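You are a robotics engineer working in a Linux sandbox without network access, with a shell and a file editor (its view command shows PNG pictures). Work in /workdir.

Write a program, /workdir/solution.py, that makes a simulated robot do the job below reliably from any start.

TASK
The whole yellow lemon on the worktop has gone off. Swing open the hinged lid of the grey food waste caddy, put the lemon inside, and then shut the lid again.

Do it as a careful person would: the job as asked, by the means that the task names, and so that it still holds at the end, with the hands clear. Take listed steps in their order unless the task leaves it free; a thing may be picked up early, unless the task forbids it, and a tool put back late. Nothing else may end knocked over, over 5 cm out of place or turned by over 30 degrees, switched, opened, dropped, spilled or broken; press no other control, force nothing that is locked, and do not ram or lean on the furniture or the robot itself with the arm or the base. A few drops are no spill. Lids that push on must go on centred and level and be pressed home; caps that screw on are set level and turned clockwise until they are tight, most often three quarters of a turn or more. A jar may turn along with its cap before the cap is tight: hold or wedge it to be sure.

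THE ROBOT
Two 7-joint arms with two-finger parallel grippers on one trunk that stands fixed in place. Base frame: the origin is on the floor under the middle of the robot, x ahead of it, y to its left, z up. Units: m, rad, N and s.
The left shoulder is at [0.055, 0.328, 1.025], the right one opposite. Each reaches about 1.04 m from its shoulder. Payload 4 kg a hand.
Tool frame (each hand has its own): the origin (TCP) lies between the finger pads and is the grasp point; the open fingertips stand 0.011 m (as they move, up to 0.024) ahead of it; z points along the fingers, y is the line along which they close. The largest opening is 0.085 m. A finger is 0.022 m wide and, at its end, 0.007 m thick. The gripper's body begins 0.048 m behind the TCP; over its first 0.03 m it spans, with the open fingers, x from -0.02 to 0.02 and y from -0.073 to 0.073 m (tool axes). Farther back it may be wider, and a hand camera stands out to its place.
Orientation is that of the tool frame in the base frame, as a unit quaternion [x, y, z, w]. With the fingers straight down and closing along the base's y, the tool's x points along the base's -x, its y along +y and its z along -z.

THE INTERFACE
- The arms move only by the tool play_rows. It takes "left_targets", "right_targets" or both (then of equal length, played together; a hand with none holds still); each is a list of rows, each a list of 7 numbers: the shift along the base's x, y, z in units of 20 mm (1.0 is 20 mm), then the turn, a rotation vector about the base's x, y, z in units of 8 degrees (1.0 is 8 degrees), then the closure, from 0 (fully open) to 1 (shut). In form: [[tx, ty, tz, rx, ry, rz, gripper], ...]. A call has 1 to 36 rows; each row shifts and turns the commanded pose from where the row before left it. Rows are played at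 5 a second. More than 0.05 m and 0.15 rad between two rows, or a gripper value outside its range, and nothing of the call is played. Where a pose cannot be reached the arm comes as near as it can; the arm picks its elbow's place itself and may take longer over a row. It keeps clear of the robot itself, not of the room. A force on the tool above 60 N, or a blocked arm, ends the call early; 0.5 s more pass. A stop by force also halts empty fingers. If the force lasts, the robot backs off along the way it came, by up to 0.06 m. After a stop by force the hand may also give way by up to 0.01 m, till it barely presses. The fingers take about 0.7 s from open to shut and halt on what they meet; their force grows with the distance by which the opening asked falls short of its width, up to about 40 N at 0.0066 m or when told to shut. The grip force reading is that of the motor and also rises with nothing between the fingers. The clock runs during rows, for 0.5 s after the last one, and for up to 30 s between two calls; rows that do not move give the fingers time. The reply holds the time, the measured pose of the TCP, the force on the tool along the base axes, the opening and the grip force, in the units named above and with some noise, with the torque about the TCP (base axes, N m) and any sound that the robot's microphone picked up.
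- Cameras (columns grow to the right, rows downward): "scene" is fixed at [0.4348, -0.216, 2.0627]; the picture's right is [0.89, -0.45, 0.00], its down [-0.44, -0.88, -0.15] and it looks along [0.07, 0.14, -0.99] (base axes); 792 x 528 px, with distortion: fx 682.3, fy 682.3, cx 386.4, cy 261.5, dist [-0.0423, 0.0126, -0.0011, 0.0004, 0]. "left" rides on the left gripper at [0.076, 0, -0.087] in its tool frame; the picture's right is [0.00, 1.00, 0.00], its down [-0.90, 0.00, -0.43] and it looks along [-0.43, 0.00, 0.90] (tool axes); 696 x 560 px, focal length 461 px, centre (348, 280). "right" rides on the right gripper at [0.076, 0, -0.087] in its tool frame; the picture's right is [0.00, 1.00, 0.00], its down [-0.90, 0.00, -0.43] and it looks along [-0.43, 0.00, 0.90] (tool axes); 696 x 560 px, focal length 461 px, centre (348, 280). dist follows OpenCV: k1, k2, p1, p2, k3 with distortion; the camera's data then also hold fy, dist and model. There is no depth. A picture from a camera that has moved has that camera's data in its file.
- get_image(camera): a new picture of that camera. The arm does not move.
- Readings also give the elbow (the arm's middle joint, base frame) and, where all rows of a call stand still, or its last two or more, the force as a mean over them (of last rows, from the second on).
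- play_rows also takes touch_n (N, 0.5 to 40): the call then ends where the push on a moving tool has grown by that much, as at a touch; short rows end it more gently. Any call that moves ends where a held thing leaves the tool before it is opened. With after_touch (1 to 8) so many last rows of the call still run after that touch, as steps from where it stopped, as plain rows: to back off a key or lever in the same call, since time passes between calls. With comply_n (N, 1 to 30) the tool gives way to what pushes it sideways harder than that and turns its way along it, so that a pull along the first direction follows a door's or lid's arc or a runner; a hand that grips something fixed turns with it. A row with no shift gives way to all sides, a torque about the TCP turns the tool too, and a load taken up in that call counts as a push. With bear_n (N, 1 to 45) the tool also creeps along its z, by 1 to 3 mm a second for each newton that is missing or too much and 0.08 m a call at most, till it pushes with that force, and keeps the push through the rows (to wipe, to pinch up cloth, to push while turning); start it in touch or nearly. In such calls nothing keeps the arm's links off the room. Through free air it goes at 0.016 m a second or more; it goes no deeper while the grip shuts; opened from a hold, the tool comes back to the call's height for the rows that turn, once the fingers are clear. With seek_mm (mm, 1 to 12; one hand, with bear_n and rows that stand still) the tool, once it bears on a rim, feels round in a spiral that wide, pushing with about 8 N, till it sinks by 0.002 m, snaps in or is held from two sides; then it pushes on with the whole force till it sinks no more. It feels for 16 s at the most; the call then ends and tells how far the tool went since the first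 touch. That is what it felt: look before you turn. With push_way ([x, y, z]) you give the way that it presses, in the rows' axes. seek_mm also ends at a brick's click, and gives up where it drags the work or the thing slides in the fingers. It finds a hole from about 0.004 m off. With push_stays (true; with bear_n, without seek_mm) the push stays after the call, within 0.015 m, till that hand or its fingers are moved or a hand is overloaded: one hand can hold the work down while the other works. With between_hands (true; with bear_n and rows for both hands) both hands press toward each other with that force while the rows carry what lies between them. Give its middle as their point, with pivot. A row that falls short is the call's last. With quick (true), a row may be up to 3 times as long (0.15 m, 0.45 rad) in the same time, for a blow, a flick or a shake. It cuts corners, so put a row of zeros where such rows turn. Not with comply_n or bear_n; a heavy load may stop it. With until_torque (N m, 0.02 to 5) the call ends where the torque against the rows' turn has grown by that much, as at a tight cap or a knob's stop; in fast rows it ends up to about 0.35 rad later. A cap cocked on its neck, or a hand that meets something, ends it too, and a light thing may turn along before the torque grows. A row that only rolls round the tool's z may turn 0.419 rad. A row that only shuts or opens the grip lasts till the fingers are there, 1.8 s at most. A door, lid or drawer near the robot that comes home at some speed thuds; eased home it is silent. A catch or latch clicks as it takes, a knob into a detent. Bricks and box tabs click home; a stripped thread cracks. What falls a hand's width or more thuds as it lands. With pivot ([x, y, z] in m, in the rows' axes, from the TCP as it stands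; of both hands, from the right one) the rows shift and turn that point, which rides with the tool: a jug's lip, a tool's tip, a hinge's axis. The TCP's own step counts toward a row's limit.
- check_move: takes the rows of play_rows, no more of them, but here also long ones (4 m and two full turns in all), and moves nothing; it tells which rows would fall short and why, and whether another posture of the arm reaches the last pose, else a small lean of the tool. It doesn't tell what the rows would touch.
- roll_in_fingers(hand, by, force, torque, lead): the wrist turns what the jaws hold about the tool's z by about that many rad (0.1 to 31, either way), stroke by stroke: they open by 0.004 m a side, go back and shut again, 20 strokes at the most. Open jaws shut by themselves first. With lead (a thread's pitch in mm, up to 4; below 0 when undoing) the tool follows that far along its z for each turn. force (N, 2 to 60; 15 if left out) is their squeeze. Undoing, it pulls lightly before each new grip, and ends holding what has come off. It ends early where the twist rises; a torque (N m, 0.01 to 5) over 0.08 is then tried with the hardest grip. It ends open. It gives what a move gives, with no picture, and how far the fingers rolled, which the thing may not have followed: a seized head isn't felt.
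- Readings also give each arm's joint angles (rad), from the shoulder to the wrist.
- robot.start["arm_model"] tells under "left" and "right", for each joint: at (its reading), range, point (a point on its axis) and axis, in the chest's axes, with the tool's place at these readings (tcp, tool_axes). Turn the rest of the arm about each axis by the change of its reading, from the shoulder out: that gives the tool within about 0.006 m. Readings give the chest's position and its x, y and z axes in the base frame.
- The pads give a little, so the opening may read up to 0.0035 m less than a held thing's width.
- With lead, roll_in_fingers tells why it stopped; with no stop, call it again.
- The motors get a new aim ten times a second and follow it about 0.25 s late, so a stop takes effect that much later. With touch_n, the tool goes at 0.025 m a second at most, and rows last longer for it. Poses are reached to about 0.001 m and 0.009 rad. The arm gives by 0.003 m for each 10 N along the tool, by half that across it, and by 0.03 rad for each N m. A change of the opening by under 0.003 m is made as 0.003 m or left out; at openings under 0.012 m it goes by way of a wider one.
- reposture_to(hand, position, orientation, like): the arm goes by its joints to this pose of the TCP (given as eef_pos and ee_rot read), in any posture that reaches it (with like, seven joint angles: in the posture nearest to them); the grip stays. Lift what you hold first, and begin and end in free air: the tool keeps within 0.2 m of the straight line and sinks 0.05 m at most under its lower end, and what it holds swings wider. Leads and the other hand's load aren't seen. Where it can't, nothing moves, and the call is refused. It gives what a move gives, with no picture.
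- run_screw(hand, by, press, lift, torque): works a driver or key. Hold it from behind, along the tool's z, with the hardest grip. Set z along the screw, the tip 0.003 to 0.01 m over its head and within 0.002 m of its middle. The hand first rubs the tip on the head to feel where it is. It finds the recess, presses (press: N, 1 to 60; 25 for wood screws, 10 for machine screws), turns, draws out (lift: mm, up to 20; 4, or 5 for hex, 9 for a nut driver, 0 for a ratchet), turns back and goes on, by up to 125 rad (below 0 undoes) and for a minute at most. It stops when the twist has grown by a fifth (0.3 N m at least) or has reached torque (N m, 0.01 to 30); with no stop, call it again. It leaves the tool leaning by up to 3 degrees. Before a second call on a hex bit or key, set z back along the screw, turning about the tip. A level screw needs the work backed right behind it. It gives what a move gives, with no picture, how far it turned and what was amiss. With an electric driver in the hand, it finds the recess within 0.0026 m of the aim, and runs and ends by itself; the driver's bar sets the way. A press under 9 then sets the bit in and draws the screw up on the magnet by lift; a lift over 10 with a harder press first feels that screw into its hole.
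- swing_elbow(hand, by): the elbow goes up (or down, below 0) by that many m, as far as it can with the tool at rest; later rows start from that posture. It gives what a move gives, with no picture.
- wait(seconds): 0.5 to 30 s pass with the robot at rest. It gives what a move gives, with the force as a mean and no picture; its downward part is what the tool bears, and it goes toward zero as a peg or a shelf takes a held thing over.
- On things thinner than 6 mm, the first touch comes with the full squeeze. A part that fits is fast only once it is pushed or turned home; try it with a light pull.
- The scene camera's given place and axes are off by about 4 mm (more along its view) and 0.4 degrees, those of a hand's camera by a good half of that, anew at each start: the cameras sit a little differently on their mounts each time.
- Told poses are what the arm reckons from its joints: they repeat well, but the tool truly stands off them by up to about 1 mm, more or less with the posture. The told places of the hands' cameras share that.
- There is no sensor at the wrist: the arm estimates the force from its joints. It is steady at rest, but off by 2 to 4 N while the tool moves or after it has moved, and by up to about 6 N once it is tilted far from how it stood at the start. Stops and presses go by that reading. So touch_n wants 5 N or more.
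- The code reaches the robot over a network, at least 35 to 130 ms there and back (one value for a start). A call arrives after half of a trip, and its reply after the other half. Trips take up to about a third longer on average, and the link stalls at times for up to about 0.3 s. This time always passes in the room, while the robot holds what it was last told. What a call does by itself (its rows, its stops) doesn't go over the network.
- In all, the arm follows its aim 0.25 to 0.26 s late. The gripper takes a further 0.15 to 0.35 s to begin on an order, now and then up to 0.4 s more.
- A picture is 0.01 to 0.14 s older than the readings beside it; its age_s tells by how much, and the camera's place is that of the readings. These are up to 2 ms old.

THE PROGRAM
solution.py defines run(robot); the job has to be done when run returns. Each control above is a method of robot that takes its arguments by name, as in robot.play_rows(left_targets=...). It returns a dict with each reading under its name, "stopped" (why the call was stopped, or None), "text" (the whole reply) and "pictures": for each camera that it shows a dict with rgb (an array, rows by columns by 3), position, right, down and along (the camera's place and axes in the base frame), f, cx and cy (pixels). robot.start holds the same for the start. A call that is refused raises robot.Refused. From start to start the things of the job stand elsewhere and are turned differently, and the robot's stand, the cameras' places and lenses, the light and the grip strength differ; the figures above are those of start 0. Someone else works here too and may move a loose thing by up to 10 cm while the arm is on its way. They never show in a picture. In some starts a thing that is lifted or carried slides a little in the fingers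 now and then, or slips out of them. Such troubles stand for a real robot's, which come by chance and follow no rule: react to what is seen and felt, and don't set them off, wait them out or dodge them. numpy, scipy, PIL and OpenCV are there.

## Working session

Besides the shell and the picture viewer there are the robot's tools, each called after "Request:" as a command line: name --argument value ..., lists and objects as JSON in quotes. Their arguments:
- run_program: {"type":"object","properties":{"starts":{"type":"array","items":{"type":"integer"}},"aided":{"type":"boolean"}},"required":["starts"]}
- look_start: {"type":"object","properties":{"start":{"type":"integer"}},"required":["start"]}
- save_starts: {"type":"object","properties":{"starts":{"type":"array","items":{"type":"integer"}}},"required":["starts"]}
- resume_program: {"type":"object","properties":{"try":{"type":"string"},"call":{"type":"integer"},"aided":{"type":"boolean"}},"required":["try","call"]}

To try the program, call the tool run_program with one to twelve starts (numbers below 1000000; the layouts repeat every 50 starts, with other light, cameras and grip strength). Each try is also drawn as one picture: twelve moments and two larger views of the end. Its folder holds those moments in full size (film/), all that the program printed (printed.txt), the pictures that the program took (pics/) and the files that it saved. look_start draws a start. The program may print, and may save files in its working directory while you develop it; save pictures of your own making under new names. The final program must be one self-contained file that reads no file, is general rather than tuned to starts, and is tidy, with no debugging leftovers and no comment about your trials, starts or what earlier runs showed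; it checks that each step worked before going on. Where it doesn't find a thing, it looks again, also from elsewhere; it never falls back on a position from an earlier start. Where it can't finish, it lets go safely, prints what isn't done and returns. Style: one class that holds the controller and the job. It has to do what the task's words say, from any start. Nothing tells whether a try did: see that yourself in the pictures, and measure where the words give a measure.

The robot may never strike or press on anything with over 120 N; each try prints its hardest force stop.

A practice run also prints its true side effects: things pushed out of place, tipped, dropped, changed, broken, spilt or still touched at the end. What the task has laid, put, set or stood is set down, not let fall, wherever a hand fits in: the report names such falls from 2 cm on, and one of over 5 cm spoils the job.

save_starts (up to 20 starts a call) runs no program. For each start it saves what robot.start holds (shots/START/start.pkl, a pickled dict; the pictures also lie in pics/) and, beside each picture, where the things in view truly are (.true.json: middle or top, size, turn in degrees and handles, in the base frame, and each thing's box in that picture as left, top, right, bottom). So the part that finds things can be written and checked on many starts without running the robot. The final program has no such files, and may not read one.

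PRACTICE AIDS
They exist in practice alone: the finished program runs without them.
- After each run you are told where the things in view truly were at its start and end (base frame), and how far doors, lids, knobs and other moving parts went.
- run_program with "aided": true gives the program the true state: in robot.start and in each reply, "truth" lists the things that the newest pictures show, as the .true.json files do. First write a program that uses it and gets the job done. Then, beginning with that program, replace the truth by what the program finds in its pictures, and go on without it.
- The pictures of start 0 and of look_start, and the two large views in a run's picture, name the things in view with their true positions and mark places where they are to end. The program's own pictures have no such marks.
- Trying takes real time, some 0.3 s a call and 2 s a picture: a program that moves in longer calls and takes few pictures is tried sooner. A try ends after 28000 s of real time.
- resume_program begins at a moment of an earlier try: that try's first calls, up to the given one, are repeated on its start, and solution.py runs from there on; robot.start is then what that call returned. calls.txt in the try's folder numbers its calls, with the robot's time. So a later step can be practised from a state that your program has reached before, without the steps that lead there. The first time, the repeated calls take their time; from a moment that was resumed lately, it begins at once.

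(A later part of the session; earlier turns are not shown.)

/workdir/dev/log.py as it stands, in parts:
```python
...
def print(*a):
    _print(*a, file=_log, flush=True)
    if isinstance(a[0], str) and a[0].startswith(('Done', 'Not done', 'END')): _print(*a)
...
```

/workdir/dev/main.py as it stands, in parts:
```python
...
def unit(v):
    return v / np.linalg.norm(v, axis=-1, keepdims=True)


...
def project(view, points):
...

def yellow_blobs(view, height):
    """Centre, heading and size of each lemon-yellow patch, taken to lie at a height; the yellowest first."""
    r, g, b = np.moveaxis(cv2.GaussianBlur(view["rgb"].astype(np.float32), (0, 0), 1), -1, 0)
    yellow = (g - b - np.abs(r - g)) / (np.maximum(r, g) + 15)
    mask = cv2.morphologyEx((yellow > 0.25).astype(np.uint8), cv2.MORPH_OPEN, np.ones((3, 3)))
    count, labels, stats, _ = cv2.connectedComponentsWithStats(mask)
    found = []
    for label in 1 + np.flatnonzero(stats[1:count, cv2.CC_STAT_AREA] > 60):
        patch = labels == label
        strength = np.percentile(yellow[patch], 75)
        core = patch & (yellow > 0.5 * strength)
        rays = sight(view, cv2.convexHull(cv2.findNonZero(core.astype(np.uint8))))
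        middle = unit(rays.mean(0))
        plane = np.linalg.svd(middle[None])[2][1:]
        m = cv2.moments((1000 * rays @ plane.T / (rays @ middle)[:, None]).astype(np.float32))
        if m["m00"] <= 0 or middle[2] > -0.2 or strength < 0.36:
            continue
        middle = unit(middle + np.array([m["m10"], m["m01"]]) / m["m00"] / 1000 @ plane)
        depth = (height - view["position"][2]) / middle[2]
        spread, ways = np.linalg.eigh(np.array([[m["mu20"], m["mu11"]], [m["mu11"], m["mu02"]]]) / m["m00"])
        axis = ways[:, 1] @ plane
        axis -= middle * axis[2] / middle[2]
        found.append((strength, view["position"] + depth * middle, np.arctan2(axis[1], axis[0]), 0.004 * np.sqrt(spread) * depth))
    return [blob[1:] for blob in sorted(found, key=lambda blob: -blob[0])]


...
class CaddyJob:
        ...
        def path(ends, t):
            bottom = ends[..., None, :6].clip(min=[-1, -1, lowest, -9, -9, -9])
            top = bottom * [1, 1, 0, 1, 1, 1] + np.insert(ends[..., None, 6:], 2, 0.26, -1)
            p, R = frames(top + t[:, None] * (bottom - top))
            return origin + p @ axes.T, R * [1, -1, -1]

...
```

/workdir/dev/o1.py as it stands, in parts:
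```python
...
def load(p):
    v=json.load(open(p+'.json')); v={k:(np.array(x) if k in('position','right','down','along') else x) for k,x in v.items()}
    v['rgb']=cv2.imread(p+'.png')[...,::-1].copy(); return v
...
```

Request:
run_program --starts '[365,415,449,440,442,443,444,445,448,446,409,404]'

```text
start 365: the program ran to its end; ended at 191 s after 74 calls; force stops 0; side effects: none; picture: runs/057_start365/film.png
truly, at the start (base frame, m): food waste caddy lid middle [0.555, -0.265, 1.095], turned to -0.0 degrees (shut 0.0, open 108.0); lemon middle [0.503, 0.32, 0.928]; food waste caddy middle [0.555, -0.264, 0.994], turned 22.0 degrees; food waste caddy handle middle [0.519, -0.177, 1.053], turned to -94.0 degrees (shut -94.0, open 94.0)
truly, at the end (base frame, m): food waste caddy lid middle [0.556, -0.264, 1.095], turned to -0.0 degrees (shut 0.0, open 108.0); lemon middle [0.533, -0.26, 0.932]; food waste caddy middle [0.556, -0.263, 0.994], turned 23.0 degrees
truly, parts that move: food waste caddy lid turns from 0 (shut) to 108 (open) degrees: -0 at the start, -0 to 108 on the way, -0 at the end; food waste caddy handle turns from -94 (shut) to 94 (open) degrees: -94 at the start, -94 to -94 on the way, -94 at the end
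Done: the lemon lies in the caddy and the lid is shut.

start 415: the program ran to its end; ended at 189 s after 74 calls; force stops 0; side effects: none; picture: runs/057_start415/film.png
truly, at the start (base frame, m): food waste caddy lid middle [0.555, -0.265, 1.095], turned to -0.0 degrees (shut 0.0, open 108.0); lemon middle [0.503, 0.32, 0.928]; food waste caddy middle [0.555, -0.264, 0.994], turned 22.0 degrees; food waste caddy handle middle [0.519, -0.177, 1.053], turned to -94.0 degrees (shut -94.0, open 94.0)
truly, at the end (base frame, m): food waste caddy lid middle [0.558, -0.263, 1.095], turned to -0.0 degrees (shut 0.0, open 108.0); lemon middle [0.538, -0.256, 0.932]
truly, parts that move: food waste caddy lid turns from 0 (shut) to 108 (open) degrees: -0 at the start, -0 to 108 on the way, -0 at the end; food waste caddy handle turns from -94 (shut) to 94 (open) degrees: -94 at the start, -94 to -94 on the way, -94 at the end
Done: the lemon lies in the caddy and the lid is shut.

start 449: the program ran to its end; ended at 238 s after 96 calls; force stops 0; side effects: none; picture: runs/057_start449/film.png
truly, at the start (base frame, m): food waste caddy lid middle [0.645, -0.342, 1.095], turned to -0.0 degrees (shut 0.0, open 108.0); lemon middle [0.594, 0.346, 0.928]; food waste caddy middle [0.645, -0.341, 0.994], turned 1.0 degrees; food waste caddy handle middle [0.643, -0.247, 1.053], turned to -94.0 degrees (shut -94.0, open 94.0)
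truly, at the end (base frame, m): food waste caddy lid middle [0.637, -0.339, 1.095], turned to -0.0 degrees (shut 0.0, open 108.0); lemon middle [0.637, -0.325, 0.932]; food waste caddy middle [0.637, -0.338, 0.994], turned 0.0 degrees
truly, parts that move: food waste caddy lid turns from 0 (shut) to 108 (open) degrees: -0 at the start, -0 to 108 on the way, -0 at the end; food waste caddy handle turns from -94 (shut) to 94 (open) degrees: -94 at the start, -94 to -94 on the way, -94 at the end
Done: the lemon lies in the caddy and the lid is shut.

start 440: the program ran to its end; ended at 196 s after 74 calls; force stops 0; side effects: none; picture: runs/057_start440/film.png
truly, at the start (base frame, m): food waste caddy lid middle [0.619, -0.178, 1.095], turned to -0.0 degrees (shut 0.0, open 108.0); lemon middle [0.673, 0.217, 0.928]; food waste caddy middle [0.62, -0.179, 0.994], turned -144.0 degrees; food waste caddy handle middle [0.675, -0.255, 1.053], turned to -94.0 degrees (shut -94.0, open 94.0)
truly, at the end (base frame, m): food waste caddy lid middle [0.62, -0.183, 1.095], turned to -0.0 degrees (shut 0.0, open 108.0); lemon middle [0.643, -0.154, 0.932]; food waste caddy middle [0.62, -0.183, 0.994], turned -144.0 degrees
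truly, parts that move: food waste caddy lid turns from 0 (shut) to 108 (open) degrees: -0 at the start, -0 to 108 on the way, -0 at the end; food waste caddy handle turns from -94 (shut) to 94 (open) degrees: -94 at the start, -94 to -94 on the way, -94 at the end; strainer knob slides from 0 (shut) to 4 (open) mm: 0 at the start, 0 to 0 on the way, 0 at the end
Done: the lemon lies in the caddy and the lid is shut.

start 442: the program ran to its end; ended at 220 s after 88 calls; force stops 0; side effects: none; picture: runs/057_start442/film.png
truly, at the start (base frame, m): food waste caddy lid middle [0.651, -0.08, 1.095], turned to -0.0 degrees (shut 0.0, open 108.0); lemon middle [0.609, 0.218, 0.928]; food waste caddy middle [0.65, -0.08, 0.994], turned 112.0 degrees; food waste caddy handle middle [0.563, -0.114, 1.053], turned to -94.0 degrees (shut -94.0, open 94.0)
truly, at the end (base frame, m): food waste caddy lid middle [0.676, -0.003, 1.095], turned to -0.0 degrees (shut 0.0, open 108.0); lemon middle [0.681, 0.005, 0.932]; food waste caddy middle [0.675, -0.003, 0.994], turned 116.0 degrees
truly, parts that move: food waste caddy lid turns from 0 (shut) to 108 (open) degrees: -0 at the start, -0 to 108 on the way, -0 at the end; food waste caddy handle turns from -94 (shut) to 94 (open) degrees: -94 at the start, -94 to -94 on the way, -94 at the end; spray rocker turns from 12 (shut) to 0 (open) degrees: 0 at the start, 0 to 0 on the way, 0 at the end; spray head slides from 0 (shut) to 150 (open) mm: -0 at the start, -0 to -0 on the way, -0 at the end; tap spout turns from -29 (shut) to 75 (open) degrees: -29.3 at the start, -29.3 to -29.3 on the way, -29.3 at the end
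Done: the lemon lies in the caddy and the lid is shut.

start 443: the program ran to its end; ended at 191 s after 75 calls; force stops 0; side effects: none; picture: runs/057_start443/film.png
truly, at the start (base frame, m): food waste caddy lid middle [0.668, -0.272, 1.095], turned to -0.0 degrees (shut 0.0, open 108.0); lemon middle [0.716, 0.178, 0.928]; food waste caddy middle [0.668, -0.273, 0.994], turned -178.0 degrees; food waste caddy handle middle [0.672, -0.367, 1.053], turned to -94.0 degrees (shut -94.0, open 94.0)
truly, at the end (base frame, m): food waste caddy lid middle [0.664, -0.275, 1.095], turned to -0.0 degrees (shut 0.0, open 108.0); lemon middle [0.643, -0.287, 0.932]; food waste caddy middle [0.664, -0.276, 0.994], turned -177.0 degrees
truly, parts that move: food waste caddy lid turns from 0 (shut) to 108 (open) degrees: -0 at the start, -0 to 108 on the way, -0 at the end; food waste caddy handle turns from -94 (shut) to 94 (open) degrees: -94 at the start, -94 to -94 on the way, -94 at the end; spray rocker turns from 12 (shut) to 0 (open) degrees: 0 at the start, 0 to 0 on the way, 0 at the end; spray head slides from 0 (shut) to 150 (open) mm: -0 at the start, -0 to -0 on the way, -0 at the end
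Done: the lemon lies in the caddy and the lid is shut.

start 444: the program ran to its end; ended at 210 s after 63 calls; force stops 0; side effects: none; picture: runs/057_start444/film.png
truly, at the start (base frame, m): food waste caddy lid middle [0.613, -0.05, 1.095], turned to -0.0 degrees (shut 0.0, open 108.0); lemon middle [0.618, 0.213, 0.928]; food waste caddy middle [0.613, -0.049, 0.994], turned -28.0 degrees; food waste caddy handle middle [0.658, 0.033, 1.053], turned to -94.0 degrees (shut -94.0, open 94.0)
truly, at the end (base frame, m): food waste caddy lid middle [0.683, 0.077, 1.179], turned to 108.0 degrees (shut 0.0, open 108.0); lemon middle [0.618, 0.213, 0.928]; food waste caddy middle [0.62, -0.037, 0.994], turned -29.0 degrees
truly, parts that move: food waste caddy lid turns from 0 (shut) to 108 (open) degrees: -0 at the start, -0 to 108 on the way, 108 at the end; food waste caddy handle turns from -94 (shut) to 94 (open) degrees: -94 at the start, -94 to -94 on the way, -94 at the end; pause button slides from 3 (shut) to 0 (open) mm: -0 at the start, -0 to -0 on the way, -0 at the end; spray rocker turns from 12 (shut) to 0 (open) degrees: 0 at the start, 0 to 0 on the way, 0 at the end; spray head slides from 0 (shut) to 150 (open) mm: -0 at the start, -0 to -0 on the way, -0 at the end; tap spout turns from -29 (shut) to 75 (open) degrees: -29.3 at the start, -29.3 to -29.3 on the way, -29.3 at the end
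Not done: put the lemon inside, shut the lid (the lemon can't be brought into the caddy).

start 445: the program ran to its end; ended at 179 s after 72 calls; force stops 0; side effects: none; picture: runs/057_start445/film.png
truly, at the start (base frame, m): food waste caddy lid middle [0.609, -0.228, 1.095], turned to -0.0 degrees (shut 0.0, open 108.0); lemon middle [0.606, 0.265, 0.928]; food waste caddy middle [0.609, -0.229, 0.994], turned 157.0 degrees; food waste caddy handle middle [0.572, -0.315, 1.053], turned to -94.0 degrees (shut -94.0, open 94.0)
truly, at the end (base frame, m): food waste caddy lid middle [0.609, -0.23, 1.095], turned to -0.0 degrees (shut 0.0, open 108.0); lemon middle [0.618, -0.279, 0.932]; food waste caddy middle [0.608, -0.231, 0.994], turned 157.0 degrees
truly, parts that move: food waste caddy lid turns from 0 (shut) to 108 (open) degrees: -0 at the start, -0 to 108 on the way, -0 at the end; food waste caddy handle turns from -94 (shut) to 94 (open) degrees: -94 at the start, -94 to -94 on the way, -94 at the end; spray head slides from 0 (shut) to 150 (open) mm: -0 at the start, -0 to -0 on the way, -0 at the end; tap spout turns from -29 (shut) to 75 (open) degrees: -29.3 at the start, -29.3 to -29.3 on the way, -29.3 at the end
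Done: the lemon lies in the caddy and the lid is shut.

start 448: the program ran to its end; ended at 173 s after 70 calls; force stops 0; side effects: none; picture: runs/057_start448/film.png
truly, at the start (base frame, m): food waste caddy lid middle [0.714, -0.227, 1.095], turned to -0.0 degrees (shut 0.0, open 108.0); lemon middle [0.595, 0.185, 0.928]; food waste caddy middle [0.715, -0.227, 0.994], turned -84.0 degrees
truly, at the end (base frame, m): food waste caddy lid middle [0.714, -0.228, 1.095], turned to -0.0 degrees (shut 0.0, open 108.0); lemon middle [0.724, -0.236, 0.932]; food waste caddy middle [0.715, -0.228, 0.994], turned -85.0 degrees
truly, parts that move: food waste caddy lid turns from 0 (shut) to 108 (open) degrees: -0 at the start, -0 to 108 on the way, -0 at the end; food waste caddy handle turns from -94 (shut) to 94 (open) degrees: -94 at the start, -94 to -94 on the way, -94 at the end; spray rocker turns from 12 (shut) to 0 (open) degrees: 0 at the start, 0 to 0 on the way, 0 at the end; spray head slides from 0 (shut) to 150 (open) mm: -0 at the start, -0 to -0 on the way, -0 at the end; tap spout turns from -29 (shut) to 75 (open) degrees: -29.3 at the start, -29.3 to -29.3 on the way, -29.3 at the end
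Done: the lemon lies in the caddy and the lid is shut.

start 446: the program ran to its end; ended at 188 s after 71 calls; force stops 0; side effects: none; picture: runs/057_start446/film.png
truly, at the start (base frame, m): food waste caddy lid middle [0.605, -0.162, 1.095], turned to -0.0 degrees (shut 0.0, open 108.0); lemon middle [0.847, 0.124, 0.928]; food waste caddy middle [0.604, -0.161, 0.994], turned 48.0 degrees; food waste caddy handle middle [0.534, -0.098, 1.053], turned to -94.0 degrees (shut -94.0, open 94.0); sponge middle [0.697, -0.47, 0.914]; greasy plate middle [0.442, -0.682, 0.91], turned -135.0 degrees
truly, at the end (base frame, m): food waste caddy lid middle [0.604, -0.162, 1.095], turned to -0.0 degrees (shut 0.0, open 108.0); food waste caddy middle [0.604, -0.161, 0.994], turned 48.0 degrees; dish cloth middle [0.11, -0.797, 0.901], its own corners [[0.111, -0.601, 0.901], [-0.08, -0.788, 0.902], [0.106, -0.984, 0.901], [0.297, -0.797, 0.903]], 100% lying open; tall glass middle [0.269, -0.933, 0.975], turned -135.0 degrees; tumbler middle [0.343, -0.852, 0.946], turned -135.0 degrees; greasy plate middle [0.442, -0.682, 0.91], turned -135.0 degrees
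truly, parts that move: food waste caddy lid turns from 0 (shut) to 108 (open) degrees: -0 at the start, -0 to 108 on the way, -0 at the end; food waste caddy handle turns from -94 (shut) to 94 (open) degrees: -94 at the start, -94 to -94 on the way, -94 at the end; spray rocker turns from 12 (shut) to 0 (open) degrees: 0 at the start, 0 to 0 on the way, 0 at the end; pause button slides from 3 (shut) to 0 (open) mm: -0 at the start, -0 to -0 on the way, -0 at the end; spray head slides from 0 (shut) to 150 (open) mm: -0 at the start, -0 to -0 on the way, -0 at the end
Done: the lemon lies in the caddy and the lid is shut.

start 409: the program ran to its end; ended at 192 s after 76 calls; force stops 0; side effects: none; picture: runs/057_start409/film.png
truly, at the start (base frame, m): food waste caddy lid middle [0.672, -0.411, 1.096], turned to -0.0 degrees (shut 0.0, open 108.0); lemon middle [0.632, 0.069, 0.928]; food waste caddy middle [0.673, -0.41, 0.995], turned 7.0 degrees
truly, at the end (base frame, m): food waste caddy lid middle [0.671, -0.408, 1.095], turned to -0.0 degrees (shut 0.0, open 108.0); lemon middle [0.657, -0.415, 0.932]; food waste caddy middle [0.671, -0.407, 0.994], turned 7.0 degrees
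truly, parts that move: food waste caddy lid turns from 0 (shut) to 108 (open) degrees: -0 at the start, -0 to 108 on the way, -0 at the end; food waste caddy handle turns from -94 (shut) to 94 (open) degrees: -94 at the start, -94 to -94 on the way, -94 at the end
Done: the lemon lies in the caddy and the lid is shut.

start 404: the program ran to its end; ended at 176 s after 69 calls; force stops 0; side effects: none; picture: runs/057_start404/film.png
truly, at the start (base frame, m): food waste caddy lid middle [0.662, -0.244, 1.095], turned to -0.0 degrees (shut 0.0, open 108.0); lemon middle [0.725, 0.184, 0.928]; food waste caddy middle [0.663, -0.243, 0.994], turned -45.0 degrees; food waste caddy handle middle [0.729, -0.177, 1.053], turned to -94.0 degrees (shut -94.0, open 94.0)
truly, at the end (base frame, m): food waste caddy lid middle [0.662, -0.237, 1.095], turned to -0.0 degrees (shut 0.0, open 108.0); lemon middle [0.643, -0.21, 0.932]; food waste caddy middle [0.663, -0.236, 0.994], turned -46.0 degrees
truly, parts that move: food waste caddy lid turns from 0 (shut) to 108 (open) degrees: -0 at the start, -0 to 108 on the way, -0 at the end; food waste caddy handle turns from -94 (shut) to 94 (open) degrees: -94 at the start, -94 to -94 on the way, -94 at the end; spray head slides from 0 (shut) to 150 (open) mm: -0 at the start, -0 to -0 on the way, -0 at the end; tap spout turns from -29 (shut) to 75 (open) degrees: -29.3 at the start, -29.3 to -29.3 on the way, -29.3 at the end; strainer knob slides from 0 (shut) to 4 (open) mm: 0 at the start, 0 to 0 on the way, 0 at the end
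Done: the lemon lies in the caddy and the lid is shut.
```

```bash
cd /workdir && cat runs/057_start444/calls.txt | cut -c1-110 | tail -40; ls runs/057_start444/pics/*.png; ls -d runs/*_start44 runs/*_start94 runs/*_start144 runs/*_start194 runs/*_start244 runs/*_start294 2>/dev/null
```

```text
24 65.4 s play_rows
25 66.8 s play_rows
26 69.9 s play_rows
27 70.0 s get_image
28 77.6 s play_rows
29 77.7 s get_image
30 86.9 s play_rows
31 87.0 s get_image
32 93.8 s play_rows
33 94.0 s get_image
34 97.3 s get_image
35 106.3 s play_rows
36 106.4 s get_image
37 113.4 s play_rows
38 113.5 s get_image
39 116.7 s get_image
40 125.9 s play_rows
41 126.0 s get_image
42 132.9 s play_rows
43 133.0 s get_image
44 136.2 s get_image
45 145.2 s play_rows
46 145.3 s get_image
47 152.1 s play_rows
48 152.2 s get_image
49 155.2 s get_image
50 164.1 s play_rows
51 164.2 s get_image
52 171.1 s play_rows
53 171.2 s get_image
54 174.2 s get_image
55 183.3 s play_rows
56 183.4 s get_image
57 190.4 s play_rows
58 190.5 s get_image
59 193.6 s get_image
60 202.6 s play_rows
61 202.7 s get_image
62 209.7 s play_rows
63 209.8 s get_image
runs/057_start444/pics/000_left.png
runs/057_start444/pics/000_right.png
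runs/057_start444/pics/000_scene.png
runs/057_start444/pics/007_scene.png
runs/057_start444/pics/010_right.png
runs/057_start444/pics/014_right.png
runs/057_start444/pics/016_right.png
runs/057_start444/pics/018_right.png
runs/057_start444/pics/020_right.png
runs/057_start444/pics/023_right.png
runs/057_start444/pics/035_right.png
runs/057_start444/pics/038_scene.png
runs/057_start444/pics/041_left.png
runs/057_start444/pics/044_scene.png
runs/057_start444/pics/045_scene.png
runs/057_start444/pics/048_left.png
runs/057_start444/pics/051_scene.png
runs/057_start444/pics/052_scene.png
runs/057_start444/pics/055_left.png
runs/057_start444/pics/058_scene.png
runs/057_start444/pics/059_scene.png
runs/057_start444/pics/062_left.png
runs/057_start444/pics/064_scene.png
runs/057_start444/pics/065_scene.png
runs/057_start444/pics/068_left.png
runs/057_start444/pics/070_scene.png
runs/057_start444/pics/071_scene.png
runs/057_start444/pics/073_left.png
runs/057_start444/pics/076_scene.png
runs/057_start444/pics/077_scene.png
runs/057_start444/pics/079_left.png
runs/057_start444/pics/082_scene.png
runs/030_start44
```

View /workdir/runs/057_start444/film.png

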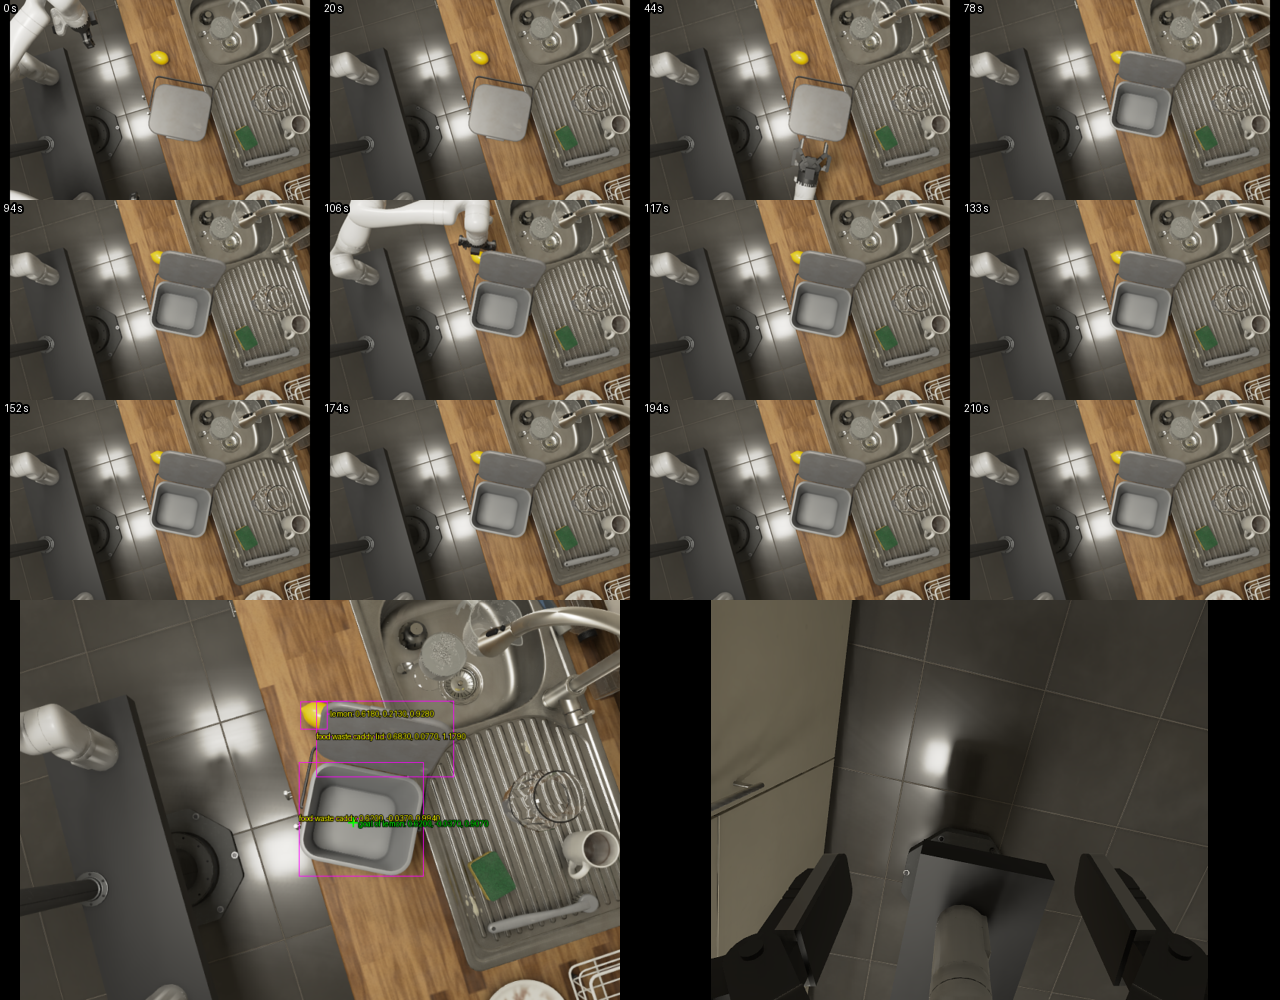

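```bash
cd /workdir && cat > dev/o4.py <<'EOF'
import sys,pickle; sys.path.insert(0,'dev'); from o1 import *
d='runs/057_start444/pics/'
print(pickle.load(open('dev/layouts.pkl','rb'))[44])
for n in ('007_scene','038_scene','041_left','045_scene','048_left','055_left'):
    print(n,[(c,round(float(h),2),s) for c,h,s in yellow_blobs(load(d+n),.929)])
v=load(d+'038_scene'); c=project(v,np.array([.618,.213,.928])).astype(int)-[87,70]
a=cv2.resize(v['rgb'][c[1]:c[1]+140,c[0]:c[0]+174,::-1],None,fx=4,fy=4,interpolation=cv2.INTER_CUBIC)
cv2.imwrite('dev/z.png',np.hstack([a,load(d+'041_left')['rgb'][...,::-1]]))
EOF
python dev/o4.py
```

```text
(array([ 0.613, -0.049,  0.9  , -2.064,  0.   ,  0.   ]), array([1., 0., 0.]), np.float64(0.508), array([0.618, 0.213, 0.928]), np.float64(2.480549484739107))
007_scene [(array([0.618, 0.214, 0.929]), -0.69, array([0.057, 0.08 ]))]
038_scene [(array([0.608, 0.223, 0.929]), -2.06, array([0.05 , 0.057]))]
041_left [(array([0.619, 0.215, 0.929]), -0.68, array([0.058, 0.082]))]
045_scene [(array([0.608, 0.222, 0.929]), -2.03, array([0.05 , 0.057]))]
048_left [(array([0.619, 0.215, 0.929]), -0.68, array([0.058, 0.082]))]
055_left [(array([0.618, 0.214, 0.929]), -0.68, array([0.058, 0.081]))]
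```

View /workdir/dev/z.png

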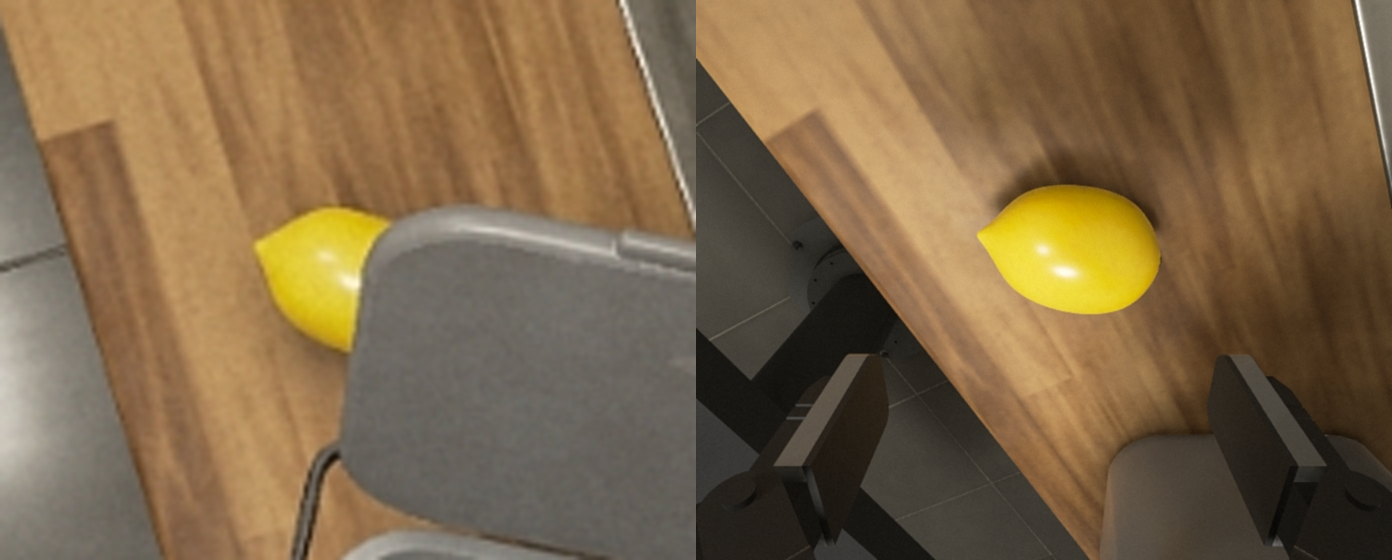

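```bash
cd /workdir && cat dev/kin.py | head -150; grep -h "survey" runs/0[3-5]*/log.txt | awk '{print $5}' | sort -n | head -20 | tr '\n' ' '; echo; grep -H "survey inf" runs/0[3-5]*/log.txt | cut -c1-170 | head -20
```

```text
"""Kinematic stand-in: runs the whole job with true perception and measures the gaps of all moves."""
import sys,time,inspect,pickle,json,io,contextlib; sys.path.insert(0,'/workdir/dev')
import main
from main import *
from multiprocessing import Pool
np.set_printoptions(precision=2,suppress=True,linewidth=220)
def real_layouts():
    try: return pickle.load(open('/workdir/dev/layouts.pkl','rb'))
    except FileNotFoundError: pass
    from p3 import job
    out=[]
    for s in range(50):
        j,w=job(s)
        if s==46: j.inward,j.front=turn(2,np.radians(-44))[:,0],.453
        out.append((j.caddy,j.inward,j.front,w.true_lemon,w.true_axis))
    pickle.dump(out,open('/workdir/dev/layouts.pkl','wb')); return out
L=real_layouts()
class Fake:
    class Refused(Exception): pass
    def __init__(s,caddy,lemon):
        s.caddy,s.lid,s.lemon=caddy,0.,lemon; s.held=None; s.pinch=None; s.events=[]; s.worst={}; s.calls=0
        s.q={h:rest_joints(h) for h in SIDE}; s.w=dict.fromkeys(SIDE,FULL_OPENING); s.P={h:pose_for(h,s.q[h]) for h in SIDE}
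        s.start=s.reply()
    def reply(s,**extra):
        r=dict(stopped=None,text='',**extra)
        for h in SIDE:
            r[h+'_eef_pos']=s.P[h][0].tolist(); r[h+'_ee_rot']=Rotation.from_matrix(s.P[h][1]).as_quat().tolist(); r[h+'_gripper_width']=s.w[h]
            r[h+'_grasp_force']=20.; r[h+'_elbow']=elbow_at(h,s.q[h]); r[h+'_joint angles']=[0]*6+[SIDE[h]*s.q[h][5]]
        return r
    def tab(s):
        o,A=frames(s.caddy); return o+A@(HINGE+turn(1,-s.lid)@TAB)
    def where(s):
        return '<'.join([f.function for f in inspect.stack(0)[2:9] if f.filename.endswith('main.py') and f.function not in('run','<lambda>')][:4])
    def check(s,h,why):
        o,A=frames(s.caddy); p,R=s.P[h]
        if s.pinch==h:
            v=(p-o)@A-HINGE; c=(s.contact@R.T+p-o)@A-HINGE; s.lid=float(np.clip(np.arctan2(c[2],c[0])-np.arctan2(TAB[2],TAB[0]),0,OPEN))
        if s.held==h: s.lemon=(p+R@s.rel[0],np.arctan2(*(R@s.rel[1])[1::-1]))
        for g in SIDE:
            p,R=s.P[g]; b=hand_balls(s.w[g],np.linalg.norm(p-s.tab())>.06); wr,el=p-HAND*R[:,2],elbow_at(g,s.q[g]); t=np.linspace(0,1,12)[:,None]
            parts={'hand':(placed(b[:,:3],p,R),b[:,3]),'fore':(wr+t*(el-wr),.047),'upper':(el+t*(shoulder(g)-el),.052)}
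            if s.held==g: parts['lemon']=(s.lemon[0][None],.028)
            for n,(pts,r) in parts.items():
                gap=(caddy_gap((pts-o)@A,s.lid)-r).min()
                if n!='lemon': gap=min(gap,(pts[:,2]-WORKTOP-r).min())
                k=(g[0]+' '+n,why)
                if gap<s.worst.get(k,-.002): s.worst[k]=gap
    def go(s,h,p,R):
        q=joints_for(h,p,R); q[5]+=2*np.pi*round((s.q[h][5]-q[5])/2/np.pi)
        span=np.linalg.norm(p-HAND*R[:,2]-shoulder(h))
        if span>.7345 or q[2]>2.6 or abs(q[5])>3.1 or q[4]>2.6: return False
        s.q[h],s.P[h]=q,(p,R); return True
    def play_rows(s,left_targets=None,right_targets=None,**kw):
        h='left' if left_targets else 'right'; why=s.where(); s.calls+=1
        for row in np.array(left_targets or right_targets):
            assert np.linalg.norm(row[:3])*.02<=.05 and np.linalg.norm(row[3:6])*np.radians(8)<=.15 and 0<=row[6]<=1
            p,R=s.P[h]
            if not s.go(h,p+.02*row[:3],Rotation.from_rotvec(np.radians(8)*row[3:6]).as_matrix()@R):
                s.events.append('reach '+why); return s.reply(**{'out of reach':1})
            p,R=s.P[h]; ask=(1-row[6])*FULL_OPENING
            if ask<.069 and np.linalg.norm(p-s.tab())<.035:
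                if s.pinch!=h: s.pinch,s.contact=h,(s.tab()-p)@R
                s.w[h]=.07
            elif ask<.05 and (s.held==h or np.linalg.norm(p-s.lemon[0])<.02):
                if s.held!=h: s.held,s.rel=h,((s.lemon[0]-p)@R,turn(2,s.lemon[1])[:,0]@R)
                s.w[h]=.052
            else:
                s.w[h]=ask
                if s.pinch==h: s.pinch=None; s.lid=OPEN if s.lid>1.6 else 0.
                if s.held==h:
                    s.held=None; fall=s.lemon[0][2]-.933
                    if fall>.01: s.events.append('FALL %.0f'%(fall*1000))
                    s.lemon=(np.r_[s.lemon[0][:2],.929],s.lemon[1])
            s.check(h,why)
        return s.reply()
    def reposture_to(s,hand,position,orientation,like):
        a=s.q[hand]; b=joints_for(hand,np.array(position),Rotation.from_quat(orientation).as_matrix()); why=s.where()
        if s.calls>2: s.events.append('reposture')
        for t in np.linspace(0,1,30):
            s.q[hand]=a+t*(b-a); s.P[hand]=pose_for(hand,s.q[hand]); s.check(hand,why)
        return s.reply()
class Job(CaddyJob):
    def calibrate(s,h): return None
    def look(s,camera):
        if camera in SIDE: s.aim[camera]=s.pose(camera)
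        s.on_look(inspect.stack(0)[1].function); return {}
    def find_caddy(s):
        next(s.lookouts()); s.caddy,s.lid=s.robot.caddy.copy(),s.robot.lid; s.inward,s.front=s.edge
    def off(s): return np.linalg.norm((s.robot.caddy-s.caddy)[:4]*[1,1,1,.1])
    def survey(s,view):
        off=s.off()
        if off>.045 or s.lid!=s.robot.lid: return np.inf
        s.caddy=s.robot.caddy.copy(); return off
    def confirm(s,views): return s.off()<.01
    def spot_lemon(s,view,e=None): return None if s.in_caddy(s.robot.lemon[0]) else s.robot.lemon
    def sees_lemon_inside(s,view): return bool(s.in_caddy(s.robot.lemon[0]))
    def plan_route(s,*a):
        r=super().plan_route(*a)
        if r[1] is None and inspect.stack(0)[1].function=='sweep': s.robot.events.append('noroute '+s.robot.where())
        return r
    def choose_hand(s,lemon):
        r=super().choose_hand(lemon)
        if r[1]: s.robot.events.append('relay')
        return r
def one(k):
    rng=np.random.default_rng(k); main.RANDOM=np.random.default_rng(k)
    pool=[int(x) for x in sys.argv[4].split(',')] if len(sys.argv)>4 else range(50)
    n=pool[k%len(pool)]; caddy,inward,front,lemon,axis=L[n]; caddy=caddy.copy(); along=np.cross(UP,inward)
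    def clear(c,l):
        o,A=frames(c); return .065<c[:3]@inward-front<.2 and .03<l@inward-front<.23 and outside(*((l-o)@A)[:2],.095,.108,.035)>.06
    if sys.argv[3]=='random':
        while True:
            c=caddy[:3]+along*rng.uniform(-.05,.05); c+=(front+rng.uniform(.075,.19)-c@inward)*inward; c=np.r_[c,rng.uniform(-np.pi,np.pi),0,0]
            l=lemon+along*rng.uniform(-.1,.04); l+=(front+rng.uniform(.03,.22)-l@inward)*inward
            if clear(c,l): break
        caddy,lemon,axis=c,l,rng.uniform(0,np.pi)
    r=Fake(caddy,(lemon,axis)); j=Job(r); j.edge=inward,front; looks=[]; target=rng.choice(['caddy','caddy','lemon'])
    def on_look(who):
        looks.append(who)
        if who==('reach_tab' if target=='caddy' else 'pick_lemon') and looks.count(who)==(3 if target=='caddy' else 2):
            for _ in range(200):
                d=turn(2,rng.uniform(0,7))[:,0]*rng.uniform(.05,.1)
                c,l=(r.caddy+np.r_[d,rng.uniform(-.2,.2),0,0],r.lemon) if target=='caddy' else (r.caddy,(r.lemon[0]+d,r.lemon[1]+rng.uniform(-.3,.3)))
                old=r.caddy,r.lemon,dict(r.worst); r.caddy,r.lemon=c,l; r.check('left','x'); hit=len(r.worst)>len(old[2]); r.worst=old[2]
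                if clear(c,l[0]) and not hit: return
                r.caddy,r.lemon=old[:2]
    j.on_look=on_look; out=io.StringIO(); t=time.time()
    with contextlib.redirect_stdout(out): j.run()
    ev={e:r.events.count(e) for e in r.events}; hits={' '.join(k):round(v*1000) for k,v in r.worst.items()}
    done=out.getvalue().startswith('Done')
    return done,bool(hits),'%d L%d %s caddy %s %4.0f lemon %s %s %s %s'%(k,n,target,r.caddy[:2],np.degrees(r.caddy[3]),lemon[:2],'' if done else out.getvalue().strip(),ev or '',hits or '') if hits or not done or set(ev)-{'relay'} else ''
if __name__=='__main__':
    bad=hit=n=0
    with Pool(2) as p:
        for d,h,line in p.imap(one,range(int(sys.argv[1]),int(sys.argv[2]))):
            n+=1; bad+=not d; hit+=h
            if line: print(line,flush=True)
    print('runs',n,'not done',bad,'with hits',hit)
0.01 0.38 0.38 0.39 0.39 0.40 0.40 0.40 0.40 0.40 0.41 0.41 0.41 0.41 0.41 0.41 0.41 0.42 0.42 0.42 
runs/031_start197/log.txt: 97.3 survey inf score 0.01 true [ 0.561 -0.344] lid 108 xy err [-41. -54.] tab err(u,s,n) [ 13.6 -22.4  46.2]
```

```bash
cd /workdir && cat > dev/g1.py <<'EOF'
# margins of the lemon tests in the hands' close looks
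import sys,pickle,glob; sys.path.insert(0,'dev'); from o1 import *
O=[]
for p in sorted(glob.glob('runs/*/views.pkl')):
    try: W=pickle.load(open(p,'rb'))
    except Exception: continue
    for w in W:
        if w.get('why')!='pick_lemon' or 'lemon' not in w['truth']: continue
        v=w['view']; t=np.array(w['truth']['lemon']['centre'])
        B=yellow_blobs(v,.929); B=[b for b in B if np.linalg.norm(b[0]-t)<.04]
        r,g,b=np.moveaxis(cv2.GaussianBlur(v['rgb'].astype(np.float32),(0,0),1),-1,0); y=(g-b-np.abs(r-g))/(np.maximum(r,g)+15)
        u=project(v,t).astype(int); st=np.percentile(y[max(u[1]-30,0):u[1]+30,max(u[0]-30,0):u[0]+30],75) if 0<u[0]<696 and 0<u[1]<560 else 0
        O.append((p,w['t'],st,*(B[0][2] if B else (0,0)),np.linalg.norm((B[0][0]-t)[:2]) if B else 1))
print(len(O))
for k,name in ((2,'strength'),(3,'short'),(4,'long'),(5,'err')):
    S=sorted(O,key=lambda o:o[k]); print(name,[(o[0][5:-10],round(float(o[k]),3)) for o in S[:5]],[(o[0][5:-10],round(float(o[k]),3)) for o in S[-4:]])
EOF
OMP_NUM_THREADS=1 python dev/g1.py
```

```text
329
strength [('022_start20', 0.013), ('025_start28', 0.362), ('033_start138', 0.365), ('033_start138', 0.366), ('033_start138', 0.37)] [('034_start116', 0.706), ('033_start116', 0.715), ('033_start116', 0.721), ('034_start116', 0.731)]
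short [('022_start12', 0.0), ('022_start12', 0.0), ('022_start12', 0.0), ('022_start12', 0.0), ('022_start12', 0.0)] [('038_start96', 0.059), ('054_start96', 0.059), ('054_start96', 0.059), ('036_start96', 0.06)]
long [('022_start12', 0.0), ('022_start12', 0.0), ('022_start12', 0.0), ('022_start12', 0.0), ('022_start12', 0.0)] [('034_start128', 0.082), ('016_start29', 0.082), ('022_start25', 0.082), ('022_start23', 0.082)]
err [('025_start54', 0.0), ('038_start134', 0.0), ('046_start84', 0.0), ('038_start184', 0.0), ('033_start134', 0.001)] [('022_start12', 1.0), ('022_start12', 1.0), ('022_start12', 1.0), ('022_start20', 1.0)]
```

```bash
cd /workdir && cat > dev/g2.py <<'EOF'
# strength of true and false yellow blobs in all stored pictures with truth
import sys,pickle,glob,inspect; sys.path.insert(0,'dev'); from o1 import *
import main
from multiprocessing import Pool
src=inspect.getsource(yellow_blobs).replace('strength < 0.36','False').replace('blob[1:] for','blob for').replace('def yellow_blobs','def all_blobs'); exec(src)
def one(p):
    O=[]
    try: W=pickle.load(open(p,'rb'))
    except Exception: return O
    for i,w in enumerate(W):
        if 'lemon' not in w['truth'] or not (w['camera']=='scene' or w.get('why') in('pick_lemon','put_in','pan')): continue
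        v=w['view']; t=np.array(w['truth']['lemon']['centre'])
        for st,c,h,sz in all_blobs(v,.929):
            ray=unit(c-v['position']); d=np.linalg.norm(np.cross(t-v['position'],ray))
            O.append((p[5:-10],i,w['camera']=='scene',w.get('why'),st,sz[0],sz[1],d,t[2]))
    return O
if __name__=='__main__':
    with Pool(2) as P: O=sum(P.map(one,sorted(glob.glob('runs/0[2-5]*/views.pkl')),1),[])
    pickle.dump(O,open('/tmp/g2.pkl','wb'))
    f=lambda S:[(o[0],o[1],o[3],*[round(float(x),3) for x in o[4:7]]) for o in S]
    for sc in (1,0):
        T=[o for o in O if o[2]==sc and o[7]<.02 and o[5]>.03 and o[8]<.94]; F=[o for o in O if o[2]==sc and o[7]>.1]
        print('scene' if sc else 'hand',len(T),len(F)); print(' weakest true',*f(sorted(T,key=lambda o:o[4])[:8]),sep='\n  ')
        print(' strongest false, lemon-sized',*f(sorted([o for o in F if .049<o[5]<.068 and o[6]<.095],key=lambda o:-o[4])[:8]),sep='\n  ')
        print(' strongest false',*f(sorted(F,key=lambda o:-o[4])[:4]),sep='\n  ')
EOF
OMP_NUM_THREADS=1 python dev/g2.py; grep -H "survey" runs/0[3-5]*/log.txt | sed 's/: */ /' | awk '{print $6,$1,$2,$(NF>12?11:11),$0}' | sort -n | head -14 | cut -c1-150
```

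```text
scene 362 184
 weakest true
  ('031_start49', 0, 'lookouts', 0.422, 0.059, 0.083)
  ('046_start49', 0, 'lookouts', 0.422, 0.059, 0.083)
  ('047_start49', 0, 'look', 0.422, 0.059, 0.083)
  ('031_start49', 7, 'lookouts', 0.423, 0.059, 0.082)
  ('047_start49', 1, 'look', 0.424, 0.059, 0.082)
  ('047_start49', 14, 'look', 0.424, 0.059, 0.082)
  ('031_start49', 2, 'lookouts', 0.427, 0.059, 0.082)
  ('046_start49', 9, 'lookouts', 0.427, 0.059, 0.082)
 strongest false, lemon-sized
 strongest false
  ('020_start6', 0, 'overview', 0.361, 0.006, 0.05)
  ('055_start31', 0, 'lookouts', 0.356, 0.006, 0.044)
  ('055_start31', 27, 'lookouts', 0.355, 0.006, 0.046)
  ('055_start31', 15, 'lookouts', 0.353, 0.006, 0.046)
hand 417 66
 weakest true
  ('033_start138', 7, 'pick_lemon', 0.368, 0.056, 0.078)
  ('033_start138', 11, 'pick_lemon', 0.37, 0.056, 0.078)
  ('025_start28', 6, 'pick_lemon', 0.384, 0.055, 0.077)
  ('033_start138', 10, 'pick_lemon', 0.386, 0.057, 0.08)
  ('033_start138', 6, 'pick_lemon', 0.388, 0.057, 0.079)
  ('025_start28', 7, 'pick_lemon', 0.391, 0.055, 0.073)
  ('033_start138', 13, 'put_in', 0.393, 0.055, 0.079)
  ('020_start1', 7, 'pick_lemon', 0.42, 0.056, 0.066)
 strongest false, lemon-sized
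 strongest false
  ('034_start116', 13, 'put_in', 0.419, 0.043, 0.092)
  ('022_start25', 13, 'put_in', 0.367, 0.038, 0.098)
  ('046_start47', 11, 'put_in', 0.325, 0.02, 0.062)
  ('054_start47', 12, 'put_in', 0.324, 0.008, 0.016)
0.01 runs/031_start197/log.txt 97.3 lid runs/031_start197/log.txt 97.3 survey inf score 0.01 true [ 0.561 -0.344] lid 108 xy err [-41. -54.] tab err(u
0.38 runs/046_start7/log.txt 29.8 lid runs/046_start7/log.txt 29.8 survey 0.0092 score 0.38 true [ 0.424 -0.527] lid -0 xy err [ 1. -0.] tab err(u,s,n
0.38 runs/054_start7/log.txt 30.2 lid runs/054_start7/log.txt 30.2 survey 0.0087 score 0.38 true [ 0.424 -0.527] lid -0 xy err [ 0. -1.] tab err(u,s,n
0.39 runs/046_start7/log.txt 172.1 lid runs/046_start7/log.txt 172.1 survey 0.0034 score 0.39 true [ 0.419 -0.532] lid -0 xy err [1. 1.] tab err(u,s,n
0.39 runs/047_start7/log.txt 90.0 lid runs/047_start7/log.txt 90.0 survey 0.0020 score 0.39 true [ 0.424 -0.527] lid -0 xy err [1. 0.] tab err(u,s,n) 
0.40 runs/046_start20/log.txt 70.1 lid runs/046_start20/log.txt 70.1 survey 0.0174 score 0.40 true [ 0.64  -0.112] lid 108 xy err [-2.  1.] tab err(u,
0.40 runs/046_start57/log.txt 32.3 lid runs/046_start57/log.txt 32.3 survey 0.0033 score 0.40 true [ 0.424 -0.527] lid -0 xy err [-1. -0.] tab err(u,s
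0.40 runs/047_start7/log.txt 267.5 ] runs/047_start7/log.txt 267.5 survey 0.0029 score 0.40 true [ 0.419 -0.53 ] lid -0 xy err [1. 0.] tab err(u,s,n) 
0.40 runs/054_start20/log.txt 71.2 lid runs/054_start20/log.txt 71.2 survey 0.0165 score 0.40 true [ 0.641 -0.112] lid 108 xy err [-1.  2.] tab err(u,
0.40 runs/054_start27/log.txt 74.3 ] runs/054_start27/log.txt 74.3 survey 0.0155 score 0.40 true [ 0.643 -0.37 ] lid 108 xy err [-2.  1.] tab err(u,s,
0.41 runs/046_start20/log.txt 212.6 lid runs/046_start20/log.txt 212.6 survey 0.0049 score 0.41 true [ 0.64  -0.112] lid 108 xy err [-1.  1.] tab err(
0.41 runs/046_start57/log.txt 171.7 lid runs/046_start57/log.txt 171.7 survey 0.0029 score 0.41 true [ 0.417 -0.526] lid -0 xy err [-2.  1.] tab err(u
0.41 runs/046_start7/log.txt 69.2 lid runs/046_start7/log.txt 69.2 survey 0.0083 score 0.41 true [ 0.42  -0.531] lid 108 xy err [-4.  3.] tab err(u,s,
0.41 runs/047_start7/log.txt 128.9 lid runs/047_start7/log.txt 128.9 survey 0.0069 score 0.41 true [ 0.42  -0.531] lid 108 xy err [-2.  2.] tab err(u,
```

```bash
cd /workdir && cat > dev/g3.py <<'EOF'
import sys,pickle; sys.path.insert(0,'dev'); from o1 import *
ims=[];ys=[]
for r,i in (('033_start138',7),('025_start28',6),('034_start116',13),('022_start25',13)):
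    w=pickle.load(open('runs/%s/views.pkl'%r,'rb'))[i]; v=w['view']
    R,g,b=np.moveaxis(cv2.GaussianBlur(v['rgb'].astype(np.float32),(0,0),1),-1,0); y=(g-b-np.abs(R-g))/(np.maximum(R,g)+15)
    u=project(v,np.array(w['truth']['lemon']['centre'])).astype(int); print(r,u,np.median(v['rgb'][u[1]-30:u[1]+30,u[0]-30:u[0]+30].reshape(-1,3),0))
    ims.append(v['rgb'][...,::-1]); ys.append(cv2.applyColorMap(((y+.2)/.9*255).clip(0,255).astype(np.uint8),cv2.COLORMAP_JET))
cv2.imwrite('dev/z.png',cv2.resize(np.vstack([np.hstack(ims),np.hstack(ys)]),None,fx=.55,fy=.55,interpolation=cv2.INTER_AREA))
EOF
python dev/g3.py
```

```text
033_start138 [357 334] [165. 122.  20.]
025_start28 [351 250] [239. 189.  53.]
034_start116 [443 230] [211. 216.  85.]
022_start25 [354 292] [130. 112.  11.]
```

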